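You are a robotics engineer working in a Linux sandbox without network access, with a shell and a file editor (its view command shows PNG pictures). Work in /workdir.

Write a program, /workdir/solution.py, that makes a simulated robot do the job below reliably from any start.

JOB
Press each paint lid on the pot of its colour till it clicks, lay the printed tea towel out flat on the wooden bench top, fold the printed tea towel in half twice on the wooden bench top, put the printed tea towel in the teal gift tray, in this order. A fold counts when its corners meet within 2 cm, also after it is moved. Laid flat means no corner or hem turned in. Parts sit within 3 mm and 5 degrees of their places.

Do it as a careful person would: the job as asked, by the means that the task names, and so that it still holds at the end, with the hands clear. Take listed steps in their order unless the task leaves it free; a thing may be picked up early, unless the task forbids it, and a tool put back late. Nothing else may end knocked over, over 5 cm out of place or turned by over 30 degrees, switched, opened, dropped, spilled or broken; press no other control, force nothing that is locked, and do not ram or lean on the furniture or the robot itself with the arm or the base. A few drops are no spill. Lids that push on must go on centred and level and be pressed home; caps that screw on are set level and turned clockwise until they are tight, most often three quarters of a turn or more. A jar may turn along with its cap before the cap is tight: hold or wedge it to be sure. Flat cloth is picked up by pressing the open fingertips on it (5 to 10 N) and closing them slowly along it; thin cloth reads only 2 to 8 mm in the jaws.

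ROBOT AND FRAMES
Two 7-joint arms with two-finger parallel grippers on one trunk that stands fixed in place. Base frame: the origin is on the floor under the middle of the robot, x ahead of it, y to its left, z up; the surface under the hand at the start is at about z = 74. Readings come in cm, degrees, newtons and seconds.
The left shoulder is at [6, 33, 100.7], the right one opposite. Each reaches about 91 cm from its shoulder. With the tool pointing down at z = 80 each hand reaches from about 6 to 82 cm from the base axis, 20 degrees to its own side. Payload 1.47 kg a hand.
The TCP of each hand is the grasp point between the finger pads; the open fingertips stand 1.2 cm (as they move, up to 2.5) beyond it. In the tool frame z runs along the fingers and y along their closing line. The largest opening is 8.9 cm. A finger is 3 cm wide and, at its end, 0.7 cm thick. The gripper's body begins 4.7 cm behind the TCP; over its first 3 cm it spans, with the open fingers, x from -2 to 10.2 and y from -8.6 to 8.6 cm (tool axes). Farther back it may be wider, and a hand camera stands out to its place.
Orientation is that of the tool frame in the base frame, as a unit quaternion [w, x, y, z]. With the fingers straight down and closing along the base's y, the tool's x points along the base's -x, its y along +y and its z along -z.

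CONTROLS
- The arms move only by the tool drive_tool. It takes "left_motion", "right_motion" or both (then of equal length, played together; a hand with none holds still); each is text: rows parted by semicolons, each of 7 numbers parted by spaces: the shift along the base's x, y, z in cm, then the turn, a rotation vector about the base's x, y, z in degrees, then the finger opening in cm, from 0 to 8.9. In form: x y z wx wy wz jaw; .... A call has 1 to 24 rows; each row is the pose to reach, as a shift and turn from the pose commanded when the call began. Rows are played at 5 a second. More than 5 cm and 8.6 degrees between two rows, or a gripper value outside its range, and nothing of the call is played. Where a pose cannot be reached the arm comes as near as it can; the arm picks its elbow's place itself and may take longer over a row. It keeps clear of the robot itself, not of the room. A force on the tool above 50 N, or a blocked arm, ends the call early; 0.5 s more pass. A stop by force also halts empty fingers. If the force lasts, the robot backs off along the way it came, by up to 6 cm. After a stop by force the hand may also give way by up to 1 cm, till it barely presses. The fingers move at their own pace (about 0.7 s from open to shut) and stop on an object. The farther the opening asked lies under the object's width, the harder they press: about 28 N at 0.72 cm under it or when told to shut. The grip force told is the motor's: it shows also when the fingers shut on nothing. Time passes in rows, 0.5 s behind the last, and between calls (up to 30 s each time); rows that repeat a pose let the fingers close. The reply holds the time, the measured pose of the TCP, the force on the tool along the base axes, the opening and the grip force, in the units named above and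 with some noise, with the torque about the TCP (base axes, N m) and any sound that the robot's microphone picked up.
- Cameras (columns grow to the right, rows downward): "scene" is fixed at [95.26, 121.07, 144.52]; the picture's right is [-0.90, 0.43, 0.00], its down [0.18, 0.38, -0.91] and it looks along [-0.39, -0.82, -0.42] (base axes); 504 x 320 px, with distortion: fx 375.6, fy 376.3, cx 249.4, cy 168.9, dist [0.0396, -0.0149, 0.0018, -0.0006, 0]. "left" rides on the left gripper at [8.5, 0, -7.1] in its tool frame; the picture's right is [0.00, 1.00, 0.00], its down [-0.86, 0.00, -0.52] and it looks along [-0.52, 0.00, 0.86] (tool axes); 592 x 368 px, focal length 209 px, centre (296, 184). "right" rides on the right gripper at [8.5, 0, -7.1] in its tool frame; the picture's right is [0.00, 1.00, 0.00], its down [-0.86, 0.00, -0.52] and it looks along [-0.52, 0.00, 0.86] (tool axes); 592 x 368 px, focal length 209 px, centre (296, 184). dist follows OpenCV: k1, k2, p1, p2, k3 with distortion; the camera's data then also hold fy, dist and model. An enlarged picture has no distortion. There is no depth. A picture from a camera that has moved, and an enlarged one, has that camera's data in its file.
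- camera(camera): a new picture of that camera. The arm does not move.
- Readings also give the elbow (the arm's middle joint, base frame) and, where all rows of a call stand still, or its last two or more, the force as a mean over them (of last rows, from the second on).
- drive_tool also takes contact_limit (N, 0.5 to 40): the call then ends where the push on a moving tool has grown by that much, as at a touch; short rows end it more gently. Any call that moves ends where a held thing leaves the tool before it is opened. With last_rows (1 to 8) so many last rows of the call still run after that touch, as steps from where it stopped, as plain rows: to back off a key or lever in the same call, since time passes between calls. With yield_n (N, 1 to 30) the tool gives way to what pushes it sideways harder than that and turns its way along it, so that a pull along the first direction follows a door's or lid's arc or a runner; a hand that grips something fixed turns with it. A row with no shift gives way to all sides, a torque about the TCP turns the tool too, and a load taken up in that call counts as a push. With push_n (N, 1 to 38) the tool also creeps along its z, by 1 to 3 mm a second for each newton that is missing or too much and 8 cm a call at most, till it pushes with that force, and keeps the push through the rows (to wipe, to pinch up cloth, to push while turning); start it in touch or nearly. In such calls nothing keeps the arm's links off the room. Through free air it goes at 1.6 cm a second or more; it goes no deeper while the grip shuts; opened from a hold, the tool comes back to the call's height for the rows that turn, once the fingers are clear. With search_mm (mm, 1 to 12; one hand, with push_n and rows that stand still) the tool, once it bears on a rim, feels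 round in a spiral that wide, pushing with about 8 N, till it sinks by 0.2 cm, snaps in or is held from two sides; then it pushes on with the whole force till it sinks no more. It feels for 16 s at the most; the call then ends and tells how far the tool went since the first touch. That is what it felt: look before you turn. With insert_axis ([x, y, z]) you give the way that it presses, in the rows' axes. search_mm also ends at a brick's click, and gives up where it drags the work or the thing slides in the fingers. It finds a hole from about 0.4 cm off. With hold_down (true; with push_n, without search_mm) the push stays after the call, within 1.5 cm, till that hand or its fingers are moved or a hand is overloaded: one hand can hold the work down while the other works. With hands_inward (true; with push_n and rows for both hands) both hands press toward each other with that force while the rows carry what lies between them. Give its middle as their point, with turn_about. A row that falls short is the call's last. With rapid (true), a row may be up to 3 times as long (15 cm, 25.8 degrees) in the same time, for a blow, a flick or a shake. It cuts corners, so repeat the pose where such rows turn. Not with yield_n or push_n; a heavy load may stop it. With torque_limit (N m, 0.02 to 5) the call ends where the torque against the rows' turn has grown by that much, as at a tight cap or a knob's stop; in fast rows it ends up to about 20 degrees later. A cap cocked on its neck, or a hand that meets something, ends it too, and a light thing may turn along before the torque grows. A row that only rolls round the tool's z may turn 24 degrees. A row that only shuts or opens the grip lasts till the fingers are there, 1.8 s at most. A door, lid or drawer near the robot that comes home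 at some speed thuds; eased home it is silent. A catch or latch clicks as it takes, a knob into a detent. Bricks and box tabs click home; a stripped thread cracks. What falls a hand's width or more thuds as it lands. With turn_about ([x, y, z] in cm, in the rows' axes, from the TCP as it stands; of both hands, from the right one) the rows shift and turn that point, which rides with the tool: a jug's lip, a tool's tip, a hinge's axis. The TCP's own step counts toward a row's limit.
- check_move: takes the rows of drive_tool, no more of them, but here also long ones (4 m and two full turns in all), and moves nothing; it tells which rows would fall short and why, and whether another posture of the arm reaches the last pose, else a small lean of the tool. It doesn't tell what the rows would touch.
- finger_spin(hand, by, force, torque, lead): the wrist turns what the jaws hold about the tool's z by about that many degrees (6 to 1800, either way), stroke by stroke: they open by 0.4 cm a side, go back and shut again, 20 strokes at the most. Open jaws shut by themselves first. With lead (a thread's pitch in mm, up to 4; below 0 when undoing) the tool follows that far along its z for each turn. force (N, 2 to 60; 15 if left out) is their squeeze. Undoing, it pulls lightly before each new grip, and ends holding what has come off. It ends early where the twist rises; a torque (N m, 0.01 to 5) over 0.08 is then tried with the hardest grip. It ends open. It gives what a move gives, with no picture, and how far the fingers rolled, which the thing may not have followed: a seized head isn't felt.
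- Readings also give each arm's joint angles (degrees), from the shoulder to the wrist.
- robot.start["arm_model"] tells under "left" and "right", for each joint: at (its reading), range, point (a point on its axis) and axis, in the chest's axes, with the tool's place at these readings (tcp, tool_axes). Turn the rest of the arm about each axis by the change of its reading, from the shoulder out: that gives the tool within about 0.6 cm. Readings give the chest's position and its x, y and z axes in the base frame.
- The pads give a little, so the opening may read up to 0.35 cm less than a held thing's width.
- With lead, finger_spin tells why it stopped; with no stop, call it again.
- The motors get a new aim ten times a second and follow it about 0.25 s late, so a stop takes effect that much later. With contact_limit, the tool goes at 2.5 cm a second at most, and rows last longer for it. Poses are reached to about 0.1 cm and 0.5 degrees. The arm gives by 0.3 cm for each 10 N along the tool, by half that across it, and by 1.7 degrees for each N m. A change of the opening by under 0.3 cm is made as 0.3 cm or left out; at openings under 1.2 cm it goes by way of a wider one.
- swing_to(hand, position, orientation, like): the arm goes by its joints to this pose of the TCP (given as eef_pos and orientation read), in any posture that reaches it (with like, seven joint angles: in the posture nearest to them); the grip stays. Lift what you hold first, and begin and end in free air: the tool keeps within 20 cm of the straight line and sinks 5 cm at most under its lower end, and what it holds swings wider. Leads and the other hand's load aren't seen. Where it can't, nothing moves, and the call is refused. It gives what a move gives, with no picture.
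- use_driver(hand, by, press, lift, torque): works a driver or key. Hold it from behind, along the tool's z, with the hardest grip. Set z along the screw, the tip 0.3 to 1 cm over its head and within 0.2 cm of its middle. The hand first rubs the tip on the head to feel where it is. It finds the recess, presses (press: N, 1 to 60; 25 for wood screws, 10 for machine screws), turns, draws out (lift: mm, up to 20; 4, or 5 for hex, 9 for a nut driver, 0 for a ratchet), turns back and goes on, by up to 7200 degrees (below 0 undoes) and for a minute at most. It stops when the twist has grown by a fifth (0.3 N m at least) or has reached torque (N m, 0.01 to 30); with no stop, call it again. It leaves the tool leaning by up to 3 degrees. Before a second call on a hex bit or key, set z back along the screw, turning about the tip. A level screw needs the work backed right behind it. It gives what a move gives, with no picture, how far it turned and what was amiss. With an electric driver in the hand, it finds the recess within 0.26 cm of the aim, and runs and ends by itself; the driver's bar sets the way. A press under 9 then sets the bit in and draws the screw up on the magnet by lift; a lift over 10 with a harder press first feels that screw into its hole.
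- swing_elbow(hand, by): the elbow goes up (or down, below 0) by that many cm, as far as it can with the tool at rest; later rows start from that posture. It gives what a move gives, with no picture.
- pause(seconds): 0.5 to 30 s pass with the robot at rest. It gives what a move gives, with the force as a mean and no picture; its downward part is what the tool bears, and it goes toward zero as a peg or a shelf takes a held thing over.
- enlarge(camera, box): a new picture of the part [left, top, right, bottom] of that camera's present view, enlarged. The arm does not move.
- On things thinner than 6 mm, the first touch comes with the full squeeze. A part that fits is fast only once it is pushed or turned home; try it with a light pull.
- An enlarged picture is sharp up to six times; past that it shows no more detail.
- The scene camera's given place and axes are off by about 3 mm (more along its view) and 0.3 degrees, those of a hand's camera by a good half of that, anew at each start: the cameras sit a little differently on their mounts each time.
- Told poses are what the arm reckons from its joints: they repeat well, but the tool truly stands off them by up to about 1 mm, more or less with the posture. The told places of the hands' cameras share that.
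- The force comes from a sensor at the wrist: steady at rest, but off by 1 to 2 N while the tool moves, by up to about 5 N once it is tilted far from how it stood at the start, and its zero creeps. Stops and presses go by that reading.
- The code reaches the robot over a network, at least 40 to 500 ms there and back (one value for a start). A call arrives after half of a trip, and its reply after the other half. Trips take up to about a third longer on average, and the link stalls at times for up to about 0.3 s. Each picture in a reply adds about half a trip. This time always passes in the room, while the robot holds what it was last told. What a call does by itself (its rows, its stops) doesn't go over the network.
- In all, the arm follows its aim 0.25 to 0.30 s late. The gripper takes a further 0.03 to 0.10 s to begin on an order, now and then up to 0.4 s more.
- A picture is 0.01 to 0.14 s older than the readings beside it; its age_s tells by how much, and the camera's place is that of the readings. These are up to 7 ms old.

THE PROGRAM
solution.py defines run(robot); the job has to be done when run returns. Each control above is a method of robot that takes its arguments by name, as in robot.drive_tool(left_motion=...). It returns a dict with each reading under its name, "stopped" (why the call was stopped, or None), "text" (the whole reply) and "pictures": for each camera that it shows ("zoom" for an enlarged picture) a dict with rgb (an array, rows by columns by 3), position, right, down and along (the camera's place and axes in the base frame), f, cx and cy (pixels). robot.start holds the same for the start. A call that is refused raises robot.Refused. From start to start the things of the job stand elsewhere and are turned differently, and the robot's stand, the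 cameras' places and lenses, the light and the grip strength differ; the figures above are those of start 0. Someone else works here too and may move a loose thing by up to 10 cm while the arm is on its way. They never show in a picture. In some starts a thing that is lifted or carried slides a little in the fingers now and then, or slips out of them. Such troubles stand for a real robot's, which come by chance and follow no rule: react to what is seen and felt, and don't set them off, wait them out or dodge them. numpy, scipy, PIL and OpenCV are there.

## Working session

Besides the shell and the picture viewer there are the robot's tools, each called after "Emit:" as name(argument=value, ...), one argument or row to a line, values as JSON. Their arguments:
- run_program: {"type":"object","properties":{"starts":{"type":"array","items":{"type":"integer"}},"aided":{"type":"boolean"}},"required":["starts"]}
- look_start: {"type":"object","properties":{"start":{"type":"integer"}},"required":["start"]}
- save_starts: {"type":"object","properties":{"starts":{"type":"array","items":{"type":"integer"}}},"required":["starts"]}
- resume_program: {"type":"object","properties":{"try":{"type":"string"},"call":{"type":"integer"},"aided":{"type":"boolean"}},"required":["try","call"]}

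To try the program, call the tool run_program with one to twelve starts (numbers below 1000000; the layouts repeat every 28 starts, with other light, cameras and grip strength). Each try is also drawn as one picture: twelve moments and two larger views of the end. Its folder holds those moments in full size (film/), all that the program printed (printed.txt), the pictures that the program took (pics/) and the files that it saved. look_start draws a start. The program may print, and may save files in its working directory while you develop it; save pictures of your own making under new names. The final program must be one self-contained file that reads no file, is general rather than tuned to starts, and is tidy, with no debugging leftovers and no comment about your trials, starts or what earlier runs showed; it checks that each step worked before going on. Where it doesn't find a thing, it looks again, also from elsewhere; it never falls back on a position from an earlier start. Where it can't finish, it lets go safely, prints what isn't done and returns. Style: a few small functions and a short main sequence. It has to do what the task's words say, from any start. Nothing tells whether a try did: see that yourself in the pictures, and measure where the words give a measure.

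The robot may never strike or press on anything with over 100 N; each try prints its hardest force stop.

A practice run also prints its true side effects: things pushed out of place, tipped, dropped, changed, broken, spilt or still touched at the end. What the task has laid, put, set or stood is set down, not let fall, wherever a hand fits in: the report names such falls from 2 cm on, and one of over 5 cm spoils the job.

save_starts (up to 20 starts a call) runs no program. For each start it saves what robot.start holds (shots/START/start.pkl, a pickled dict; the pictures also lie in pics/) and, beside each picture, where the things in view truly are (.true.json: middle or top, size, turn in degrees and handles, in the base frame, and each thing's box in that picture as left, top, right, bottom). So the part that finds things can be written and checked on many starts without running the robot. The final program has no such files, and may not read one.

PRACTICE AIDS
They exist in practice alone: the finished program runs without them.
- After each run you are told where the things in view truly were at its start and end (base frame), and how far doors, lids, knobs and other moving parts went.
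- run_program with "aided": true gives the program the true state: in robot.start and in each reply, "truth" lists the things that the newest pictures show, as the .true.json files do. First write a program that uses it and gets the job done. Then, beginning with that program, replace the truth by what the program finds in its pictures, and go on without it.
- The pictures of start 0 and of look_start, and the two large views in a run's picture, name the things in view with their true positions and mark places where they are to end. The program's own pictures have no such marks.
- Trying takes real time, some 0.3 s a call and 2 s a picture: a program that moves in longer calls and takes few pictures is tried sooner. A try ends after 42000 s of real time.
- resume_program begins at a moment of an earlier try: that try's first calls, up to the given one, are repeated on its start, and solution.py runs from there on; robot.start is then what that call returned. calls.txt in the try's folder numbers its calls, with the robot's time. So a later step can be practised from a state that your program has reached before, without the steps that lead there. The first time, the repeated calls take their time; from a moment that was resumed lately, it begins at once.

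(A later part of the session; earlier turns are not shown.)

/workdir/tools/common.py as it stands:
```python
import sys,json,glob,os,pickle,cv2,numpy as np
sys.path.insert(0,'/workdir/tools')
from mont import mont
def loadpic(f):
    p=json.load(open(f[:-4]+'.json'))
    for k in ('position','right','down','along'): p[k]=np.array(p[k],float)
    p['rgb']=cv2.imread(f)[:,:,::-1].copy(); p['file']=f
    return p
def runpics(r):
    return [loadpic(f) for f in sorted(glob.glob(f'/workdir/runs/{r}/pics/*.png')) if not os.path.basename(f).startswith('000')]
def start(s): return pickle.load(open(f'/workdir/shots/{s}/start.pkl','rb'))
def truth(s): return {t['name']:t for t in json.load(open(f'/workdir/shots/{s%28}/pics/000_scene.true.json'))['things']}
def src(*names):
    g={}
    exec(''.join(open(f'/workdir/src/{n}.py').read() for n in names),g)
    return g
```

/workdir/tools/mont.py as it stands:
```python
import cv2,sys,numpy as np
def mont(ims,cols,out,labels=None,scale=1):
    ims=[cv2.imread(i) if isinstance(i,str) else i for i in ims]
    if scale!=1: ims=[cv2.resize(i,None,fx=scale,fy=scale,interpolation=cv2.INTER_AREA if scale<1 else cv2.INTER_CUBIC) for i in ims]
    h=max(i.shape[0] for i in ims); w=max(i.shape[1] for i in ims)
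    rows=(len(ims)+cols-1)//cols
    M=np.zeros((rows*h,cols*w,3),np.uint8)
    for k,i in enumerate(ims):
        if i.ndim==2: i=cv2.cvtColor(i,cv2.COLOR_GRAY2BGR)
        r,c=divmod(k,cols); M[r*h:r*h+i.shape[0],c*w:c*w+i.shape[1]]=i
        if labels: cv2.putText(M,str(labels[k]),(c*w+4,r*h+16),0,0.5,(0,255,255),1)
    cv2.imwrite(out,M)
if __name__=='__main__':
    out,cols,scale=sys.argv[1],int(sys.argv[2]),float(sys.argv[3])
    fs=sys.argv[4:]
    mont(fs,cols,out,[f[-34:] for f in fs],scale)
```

View /workdir/tmp/a.png

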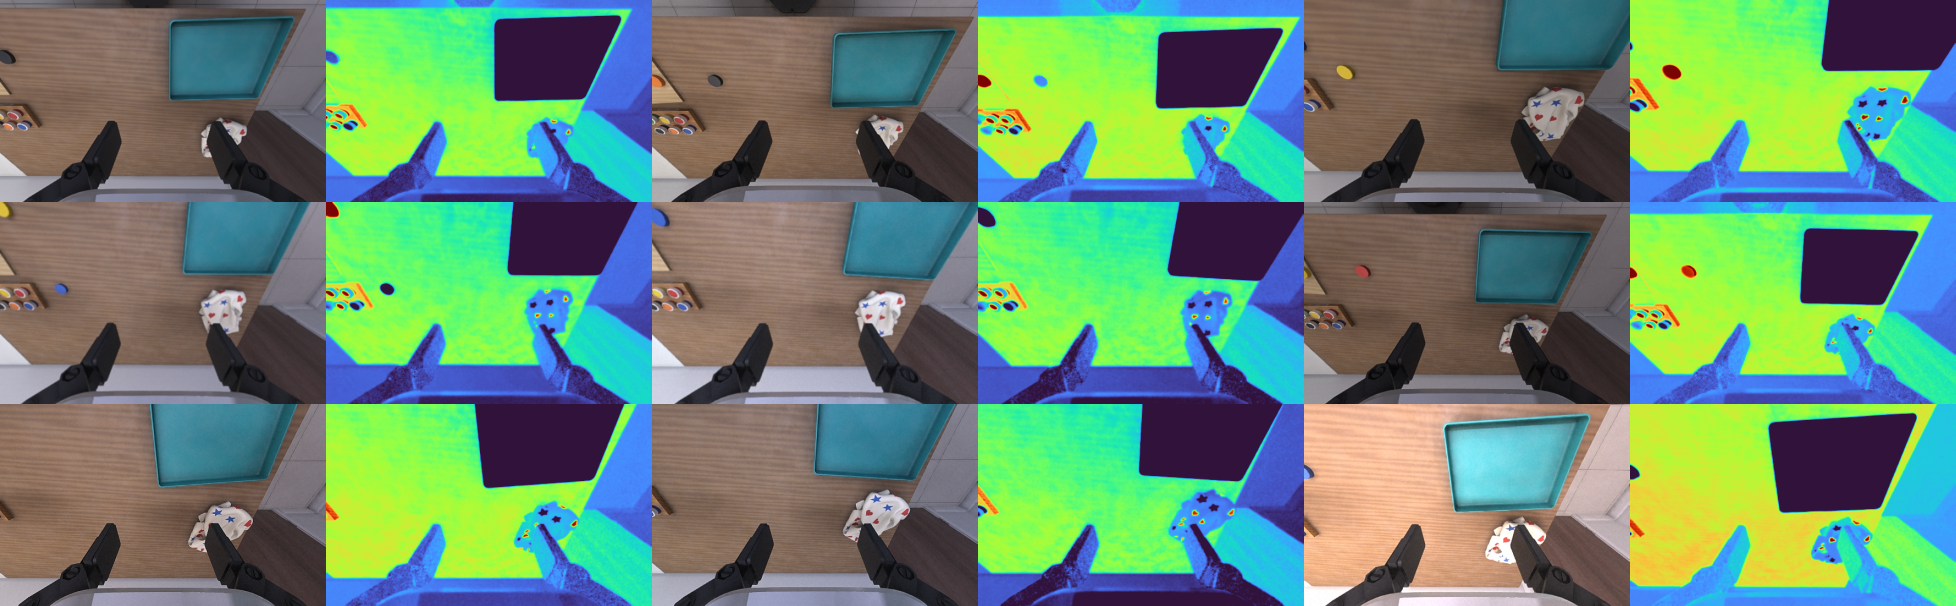

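```bash
cd /workdir; cat > src/base.py <<'E'
import cv2
import numpy as np
from scipy.spatial.transform import Rotation as Rot

HANDS = ("left", "right")
OTHER = {"left": "right", "right": "left"}
SIDE = {"left": 1.0, "right": -1.0}
SHOULDER = {"left": np.array([6.0, 33.0, 100.7]), "right": np.array([6.0, -33.0, 100.7])}
OPEN = 8.9
TOP = 74.0
TIP = 2.45
DOWN = Rot.from_matrix(np.diag([-1.0, 1.0, -1.0]))


def vec(*a):
    return np.array(a, float)


def norm(v):
    return np.linalg.norm(v, axis=-1)


def unit(v):
    return v / max(norm(v), 1e-9)


def heading(v):
    return np.degrees(np.arctan2(v[1], v[0]))


def toward(angle):
    return vec(np.cos(np.radians(angle)), np.sin(np.radians(angle)))


def nearest_turn(angle, near, period=360):
    return near + (angle - near + period / 2) % period - period / 2


def tip_length(jaw):
    """How far the fingertips stand beyond the TCP at this opening."""
    return np.sqrt(5.5 ** 2 - (jaw / 2 - 0.9) ** 2) - 3.0


def pose(xy, z, yaw=180.0, lean=(0.0, 0.0)):
    """Fingertip place, turn about the tool and the lean of the fingers (degrees toward base x and y)."""
    return vec(xy[0], xy[1], z, yaw, lean[0], lean[1])


def rotation(p):
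    return Rot.from_rotvec([p[5], -p[4], 0], degrees=True) * Rot.from_euler("z", p[3], degrees=True) * DOWN


def pointing(p):
    tilt = np.radians(norm(p[4:]))
    return vec(*(unit(p[4:]) * np.sin(tilt)), -np.cos(tilt))


def tcp(p):
    return p[:3] - TIP * pointing(p)


def stretch(hand, p):
    """Distance from shoulder to wrist; the straight arm spans 64.9 cm."""
    z = pointing(p)
    v = p[:3] - (24.7 + TIP) * z - SHOULDER[hand]
    return np.hypot(v @ z, norm(v - (v @ z) * z) - 7.6)


def reachable(hand, p, limit=62.5):
    """The pose, leaning away from the shoulder as far as it takes to reach it."""
    p = p.copy()
    out = unit(p[:2] - SHOULDER[hand][:2])
    for _ in range(40):
        if stretch(hand, p) <= limit:
            break
        p[4:] += 2 * out
    return p


class Bot:
    def __init__(self, robot):
        self.robot = robot
        self.state = robot.start
        self.jaw = {h: min(OPEN, robot.start[h + "_width"]) if robot.start[h + "_finger_force"] < 3 else 0.0 for h in HANDS}

    def pose(self, h):
        w, x, y, z = self.state[h + "_orientation"]
        turn = Rot.from_quat([x, y, z, w])
        z = turn.apply([0, 0, 1])
        lean = unit(z[:2]) * np.degrees(np.arccos(np.clip(-z[2], -1, 1)))
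        ahead = (Rot.from_rotvec([lean[1], -lean[0], 0], degrees=True).inv() * turn).apply([-1, 0, 0])
        tip = vec(*self.state[h + "_eef_pos"]) + TIP * z
        wound = 180 + SIDE[h] * self.state[h + "_joint angles"][6] + heading(tip - SHOULDER[h])
        return pose(tip, tip[2], nearest_turn(heading(ahead), wound), lean)

    def force(self, h):
        return vec(*self.state[h + "_wrist_force"])

    def width(self, h):
        return self.state[h + "_width"]

    def play(self, rows, **options):
        text = {h + "_motion": "; ".join(" ".join("%.3f" % v for v in r) for r in rs) for h, rs in rows.items()}
        self.state = self.robot.drive_tool(**text, **options)
        self.jaw.update({h: rs[-1][6] for h, rs in rows.items()})
        return self.state

    def follow(self, paths, jaw=None, step=4.5, turn=8.0, **options):
        """Move the hands together through their lists of poses."""
        dense = {h: [self.pose(h)] for h in paths}
        count = 0
        for goals in zip(*paths.values()):
            legs = {h: (dense[h][-1], g) for h, g in zip(paths, goals)}
            n = int(max(max(norm(b[:3] - a[:3]) / step, norm(tcp(b) - tcp(a)) / 4.7, norm(b[3:] - a[3:]) / turn) for a, b in legs.values())) + 1
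            while max((rotation(a + (b - a) * (i + 1) / n) * rotation(a + (b - a) * i / n).inv()).magnitude() for a, b in legs.values() for i in (0, n - 1)) > np.radians(turn + 0.4):
                n += 1
            for h, (a, b) in legs.items():
                dense[h] += [a + (b - a) * i / n for i in range(1, n + 1)]
            count += n
        jaws = jaw if isinstance(jaw, dict) else dict.fromkeys(paths, jaw)
        for first in range(0, count, 24):
            rows = {}
            for h, ps in dense.items():
                j = self.jaw[h] if jaws.get(h) is None else jaws[h]
                rows[h] = [[*(tcp(p) - tcp(ps[first])), *(rotation(p) * rotation(ps[first]).inv()).as_rotvec(degrees=True), j] for p in ps[first + 1:first + 25]]
            if self.play(rows, **options)["stopped"]:
                break
        return self.state

    def go(self, h, *poses, **kw):
        return self.follow({h: poses}, **kw)

    def fingers(self, hands, *jaws, **options):
        return self.play({h: [[0, 0, 0, 0, 0, 0, j] for j in jaws] for h in hands}, **options)

    def look(self, cam, box=None):
        if box is None:
            return self.robot.camera(camera=cam)["pictures"][cam]
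        return self.robot.enlarge(camera=cam, box=[int(round(b)) for b in box])["pictures"]["zoom"]
E
cat > src/dev.py <<'E'


import os as _os, time as _time, json as _json, traceback as _tb
try:
    START = int(_os.getcwd().split("start")[-1].split("_")[0])
except ValueError:
    START = -1
TRUTH = {}


def log(*a):
    a = [np.round(x, 2).tolist() if isinstance(x, (np.ndarray, float, np.floating)) else x for x in a]
    if START < 0:
        print(*a)
        return
    with open("log.txt", "a") as f:
        print(*a, file=f)


class Spy:
    """Logs every call."""
    def __init__(self, robot):
        self._r = robot
        self.start = robot.start
        self.n = 0
        self.k = 0
        self.t0 = _time.time()
        TRUTH.update({t["name"]: t for t in robot.start.get("truth", [])})
        self.Refused = robot.Refused

    def __getattr__(self, name):
        f = getattr(self._r, name)

        def call(**kw):
            try:
                rep = f(**kw)
            except Exception as e:
                log("EXC", name, kw, repr(e))
                raise
            self.n += 1
            TRUTH.update({t["name"]: t for t in rep.get("truth", [])})
            head = "#%d [%.0f]" % (self.n, _time.time() - self.t0)
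            if name in ("camera", "enlarge"):
                tw = {t["name"]: t for t in rep.get("truth", [])}.get("printed tea towel", {})
                log(head, "PIC", self.k, *kw.values(), tw.get("own_corners", ""), tw.get("lies_open", ""), tw.get("top_z", ""))
                if "truth" in rep:
                    _json.dump(rep["truth"], open("truth%03d.json" % self.k, "w"))
                self.k += 1
            elif "time_s" in rep:
                b = Bot.__new__(Bot); b.state = rep
                hs = [h for h in HANDS if h + "_motion" in kw or kw.get("hand") == h]
                known = ("eef_pos", "orientation", "wrist_force", "ft_torque", "width", "finger_force", "joint angles", "elbow", "mean force", "joints allow")
                extra = [l for l in rep["text"].split("\n") if not l.startswith(("chest", "time_s", "stopped")) and not any(k in l.split(":")[0] for k in known)]
                log(head, "t=%.1f" % rep["time_s"], "" if name == "drive_tool" else name,
                    *["%s n=%d %s F%s w%.2f j7=%d |" % (h[0], kw.get(h + "_motion", "").count(";") + 1, np.round(b.pose(h), 2).tolist(), b.force(h).tolist(), b.width(h), rep[h + "_joint angles"][6]) for h in hs],
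                    {k: v for k, v in kw.items() if "motion" not in k} or "", (rep["stopped"] or "")[:160], extra or "")
            return rep
        return call
E
cat > src/e3.py <<'E'


VAR = {}
_starts = [0, 3, 5, 8, 12, 13, 15, 17, 18, 20, 21, 25]
for i, s in enumerate(_starts):
    VAR[s] = dict(mode=["along", "across", "edge"][i % 3], opening=[3.0, 4.5][(i // 3) % 2], inset=[2.0, 3.2][(i // 6) % 2])
V = VAR.get(START, VAR[0])


def corners():
    return np.array(TRUTH["printed tea towel"]["own_corners"])


def pinch(b, spots, opening, layers=1):
    """spots: hand -> (xy, yaw)"""
    z = TOP + 0.2 * layers - 0.1 + tip_length(opening) - TIP
    b.follow({h: [reachable(h, pose(xy, TOP + 8, yaw), 64), pose(xy, TOP + 2, yaw), pose(xy, z + 0.5, yaw), pose(xy, z + 0.2, yaw), pose(xy, z, yaw)] for h, (xy, yaw) in spots.items()}, jaw=opening)
    dz = {h: np.clip((b.force(h)[2] - 7) / 33, -0.25, 0.5) for h in spots}
    js = [opening, *np.arange(opening - 0.5, 0.3, -0.5), 0, 0]
    b.play({h: [[0, 0, dz[h] + tip_length(j) - tip_length(opening), 0, 0, 0, j] for j in js] for h in spots})
    for h in spots:
        b.look(h)
    b.follow({h: [b.pose(h) + vec(0, 0, 3, 0, 0, 0)] for h in spots}, step=1.5)


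def yaw_for(h, closing, near):
    return nearest_turn(heading(closing) + 90, near, 180)


def view(b, h, xy, z=110):
    b.go(h, reachable(h, pose(xy, z, 10 if h == "left" else 350)), jaw=OPEN)
    return b.look(h)


def take_corner(b, h, k, inward, near):
    for attempt in range(3):
        c = corners()[k]
        closing = inward if V["mode"] == "along" else vec(-inward[1], inward[0]) if V["mode"] == "across" else toward(heading(inward) + 45)
        pinch(b, {h: (c[:2] + inward * (V["inset"] + attempt * 0.7), yaw_for(h, closing, near))}, V["opening"] + attempt * 0.5)
        b.look(h)
        log("TAKE", k, "attempt", attempt, "z", corners()[k][2], "w", b.width(h))
        if corners()[k][2] > 75.3 and b.width(h) > 0.04:
            return
        b.fingers([h], 4)
    raise RuntimeError("no corner")


def run(robot):
    b = Bot(Spy(robot))
    log(V)
    tw = vec(*TRUTH["printed tea towel"]["centre"])[:2]
    bx, by, _ = TRUTH["wooden bench top"]["top"]
    xn, y0 = bx - 40, by - 2
    L = lambda *a, **k: reachable("left", pose(*a, **k))
    R = lambda *a, **k: reachable("right", pose(*a, **k))
    b.follow({"left": [L(tw + [-8, 0], 100, 90)], "right": [R((xn + 18, by - 32), 105, 270)]})
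    b.look("right"); b.look("left")
    take_corner(b, "left", 1, unit(tw - corners()[1][:2]), 130)
    p = b.pose("left"); yl = p[3]
    T = vec(xn + 18, y0 - 3)
    b.go("left", L(p[:2] + [-3, -8], 110, yl), L(p[:2] + [-6, -15], 133, yl), L(T, 130, yl))
    b.go("left", L(T, 126, yl), L(T + [0, 28], 102, yl), step=3)
    view(b, "right", (xn + 10, max(y0 - 8, -28)), 100)
    c = corners()
    take_corner(b, "right", 3, unit(c[1, :2] - c[3, :2]), 200)
    yr = b.pose("right")[3]
    half = 27 - V["inset"] - 1.5
    X = xn + 32
    b.follow({"left": [L((X, y0 + half - 2), 106, yl), L((X, y0 + half), 106, yl)], "right": [R((X, y0 - half + 2), 106, yr), R((X, y0 - half), 106, yr)]})
    b.look("scene")
    b.follow({"left": [L((X, y0 + half), 99, yl), L((xn + 6, y0 + half), 80, yl)], "right": [R((X, y0 - half), 99, yr), R((xn + 6, y0 - half), 77, yr)]}, step=3)
    b.fingers(["right"], 4)
    b.go("right", b.pose("right") + vec(0, -2, 8, 0, 0, 0))
    view(b, "right", (xn + 12, max(y0 - 10, -28)), 105)
    c = corners()
    k = max((0, 2), key=lambda k: norm(c[k] - c[1]))
    length = norm(c[k] - c[1])
    log("length", length, norm(c[k] - c[3]))
    take_corner(b, "right", k, unit(unit(c[1, :2] - c[k, :2]) + unit(c[3, :2] - c[k, :2])), 250)
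    yr = b.pose("right")[3] - 34
    half = 22.5 - 0.7 * V["inset"] - 1.0
    X = xn + 36
    b.follow({"left": [L((X - 10, y0 + half - 2), 112, yl), L((X, y0 + half), 112, yl)], "right": [R((X - 10, y0 - half + 2), 112, yr), R((X, y0 - half), 112, yr)]})
    b.look("scene"); b.look("left"); b.look("right")
    b.follow({"left": [L((X, y0 + half), 104, yl), L((xn + 10, y0 + half), 80, yl), L((xn + 4, y0 + half), 75.2, yl)], "right": [R((X, y0 - half), 104, yr), R((xn + 10, y0 - half), 80, yr), R((xn + 4, y0 - half), 75.2, yr)]}, step=3)
    b.fingers(HANDS, 2, 4)
    b.follow({h: [b.pose(h) + vec(-1, SIDE[h], 3, 0, 0, 0), b.pose(h) + vec(-1, 8 * SIDE[h], 25, 0, 0, 0)] for h in HANDS})
    view(b, "right", (xn + 10, max(y0 - 5, -28)), 108)
    log("FLAT", TRUTH["printed tea towel"])
    c = corners()[:, :2]
    order = np.argsort(c[:, 0])
    near = dict(zip(("right", "left"), sorted(order[:2], key=lambda k: c[k, 1])))
    far = dict(zip(("right", "left"), sorted(order[2:], key=lambda k: c[k, 1])))
    u = unit(sum(c[near[h]] - c[far[h]] for h in HANDS))
    v = vec(u[1], -u[0])
    e = V["inset"] * 0.7
    grip = {h: c[far[h]] + u * e - SIDE[h] * v * 2.0 for h in HANDS}
    drop = {h: c[near[h]] - u * e - SIDE[h] * v * 2.0 for h in HANDS}
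    cl = v if V["mode"] == "across" else u
    yaws = {"left": yaw_for("left", cl, 135), "right": yaw_for("right", cl, 225)}
    pinch(b, {h: (grip[h], yaws[h]) for h in HANDS}, V["opening"])
    ts = np.linspace(0.15, 1, 9) * np.pi
    b.follow({h: [pose(grip[h] + (drop[h] - grip[h]) * (1 - np.cos(t)) / 2, TOP + 1.2 + 8 * np.sin(t), yaws[h]) for t in ts] for h in HANDS}, step=2.5)
    b.look("right")
    b.fingers(HANDS, 2, 4)
    b.follow({h: [b.pose(h) + vec(-1, 0, 3, 0, 0, 0), b.pose(h) + vec(-1, 8 * SIDE[h], 25, 0, 0, 0)] for h in HANDS})
    view(b, "right", (xn + 8, max(y0 - 5, -28)), 100)
    log("FOLD1", TRUTH["printed tea towel"])
    c = corners()[:, :2]
    grip = (c[near["right"]] + c[far["right"]]) / 2 - u * 7 + v * e
    drop = (c[near["left"]] + c[far["left"]]) / 2 - u * 7 - v * e
    yr = yaw_for("right", v if V["mode"] != "across" else u, 140)
    b.go("left", L((xn + 12, y0 + 50), 100, 180))
    pinch(b, {"right": (grip, yr)}, V["opening"], 2)
    b.go("right", *[R(grip + (drop - grip) * (1 - np.cos(t)) / 2, TOP + 1.6 + 12 * np.sin(t), yr) for t in ts], step=2.5)
    b.look("right")
    b.fingers(["right"], 2, 4)
    b.go("right", b.pose("right") + vec(0, 1, 3, 0, 0, 0), b.pose("right") + vec(0, 1, 10, 0, 0, 0))
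    view(b, "right", (xn + 8, max(y0 + 5, -28)), 98)
    log("FOLD2", TRUTH["printed tea towel"])
    c = corners()[:, :2]
    grip = c.mean(0) - u * 7 - v * 3
    yl = yaw_for("left", v, 180)
    b.go("right", R((xn + 8, max(y0 - 15, -28)), 98, 350))
    pinch(b, {"left": (grip, yl)}, 5, 4)
    tray = vec(*TRUTH["towel tray"]["top"])[:2]
    b.go("left", L(grip + [0, -8], 98, yl), L(grip + [0, -5], 103, yl), L(tray + [0, -10], 102, yl), L(tray + [0, -10], 96, yl), L(tray + [0, 4], 81, yl), L(tray + [0, 8.5], 76, yl), step=2.5)
    b.fingers(["left"], 2, 3.5)
    b.go("left", b.pose("left") + vec(0, 0, 10, 0, 0, 0))
    b.go("left", L(tray + [5, 0], 98, 180), jaw=OPEN)
    b.look("left")
    log("TRAY", TRUTH["printed tea towel"])
E
cat src/base.py src/dev.py src/e3.py > solution.py
cat > tools/fake.py <<'E'
"""Kinematic stand-in for the robot: catches coding slips and row-limit refusals before a real try."""
import sys; sys.path.insert(0,'/workdir/tools')
from common import *
from scipy.spatial.transform import Rotation as Rot
class Fake:
    class Refused(Exception): pass
    def __init__(s,k):
        s.start=start(k); s.start['truth']=list(truth(k).values()); s.st=dict(s.start); s.t=0
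    def drive_tool(s,**kw):
        st=dict(s.st); lim=3 if kw.get('rapid') else 1
        for h in('left','right'):
            if h+'_motion' not in kw: continue
            rows=np.array([[float(v) for v in r.split()] for r in kw[h+'_motion'].split(';')])
            assert len(rows)<=24 and rows[:,6].min()>=0 and rows[:,6].max()<=8.9
            pr=np.zeros(7)
            for r in rows:
                assert np.linalg.norm(r[:3]-pr[:3])<=5*lim,(h,r,pr)
                assert np.degrees((Rot.from_rotvec(r[3:6],degrees=True)*Rot.from_rotvec(pr[3:6],degrees=True).inv()).magnitude())<=8.6*lim,(h,r,pr)
                j=list(st[h+'_joint angles']); j[6]+=(1 if h=='left' else -1)*(Rot.from_rotvec(r[3:6],degrees=True)*Rot.from_rotvec(pr[3:6],degrees=True).inv()).as_rotvec(degrees=True)[2]; st[h+'_joint angles']=j
                pr=r
            st[h+'_eef_pos']=list(np.array(st[h+'_eef_pos'])+pr[:3])
            w,x,y,z=st[h+'_orientation']; q=(Rot.from_rotvec(pr[3:6],degrees=True)*Rot.from_quat([x,y,z,w])).as_quat(); st[h+'_orientation']=[q[3],*q[:3]]
            st[h+'_width']=max(pr[6],0.3)
        s.t+=len(rows)*.2+.8; st['time_s']=s.t; s.st=st
        return st
    def camera(s,camera): return s.st
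E
cat > tmp/f.py <<'E'
import sys; sys.path.insert(0,'tools')
from fake import *
g={}; exec(open('solution.py').read().replace('corners()[k][2] > 75.3','True'),g)
g['run'](Fake(18))
E
python3 tmp/f.py | tail -3 | cut -c1-200
```

```text
#81 [0] t=186.0  l n=4 [51.3, 12.8, 98.0, 180.0, 0.0, 0.0] F[0.0, 0.0, 0.0] w8.90 j7=28 |   
#82 [0] PIC 23 left [[79.5, 23.2, 74.1], [72.5, 25.7, 74.1], [74.6, 20.3, 74.8], [77.9, 23.3, 75.2]] 0.21 80.3
TRAY {'name': 'printed tea towel', 'centre': [72.6, 19.2, 76.0], 'corners': [[61.3, 16.7, 77.3], [79.6, 8.9, 76.6], [87.9, 20.2, 75.0], [66.6, 28.9, 77.4]], 'top_z': 80.3, 'own_corners': [[79.5, 23.2,
```

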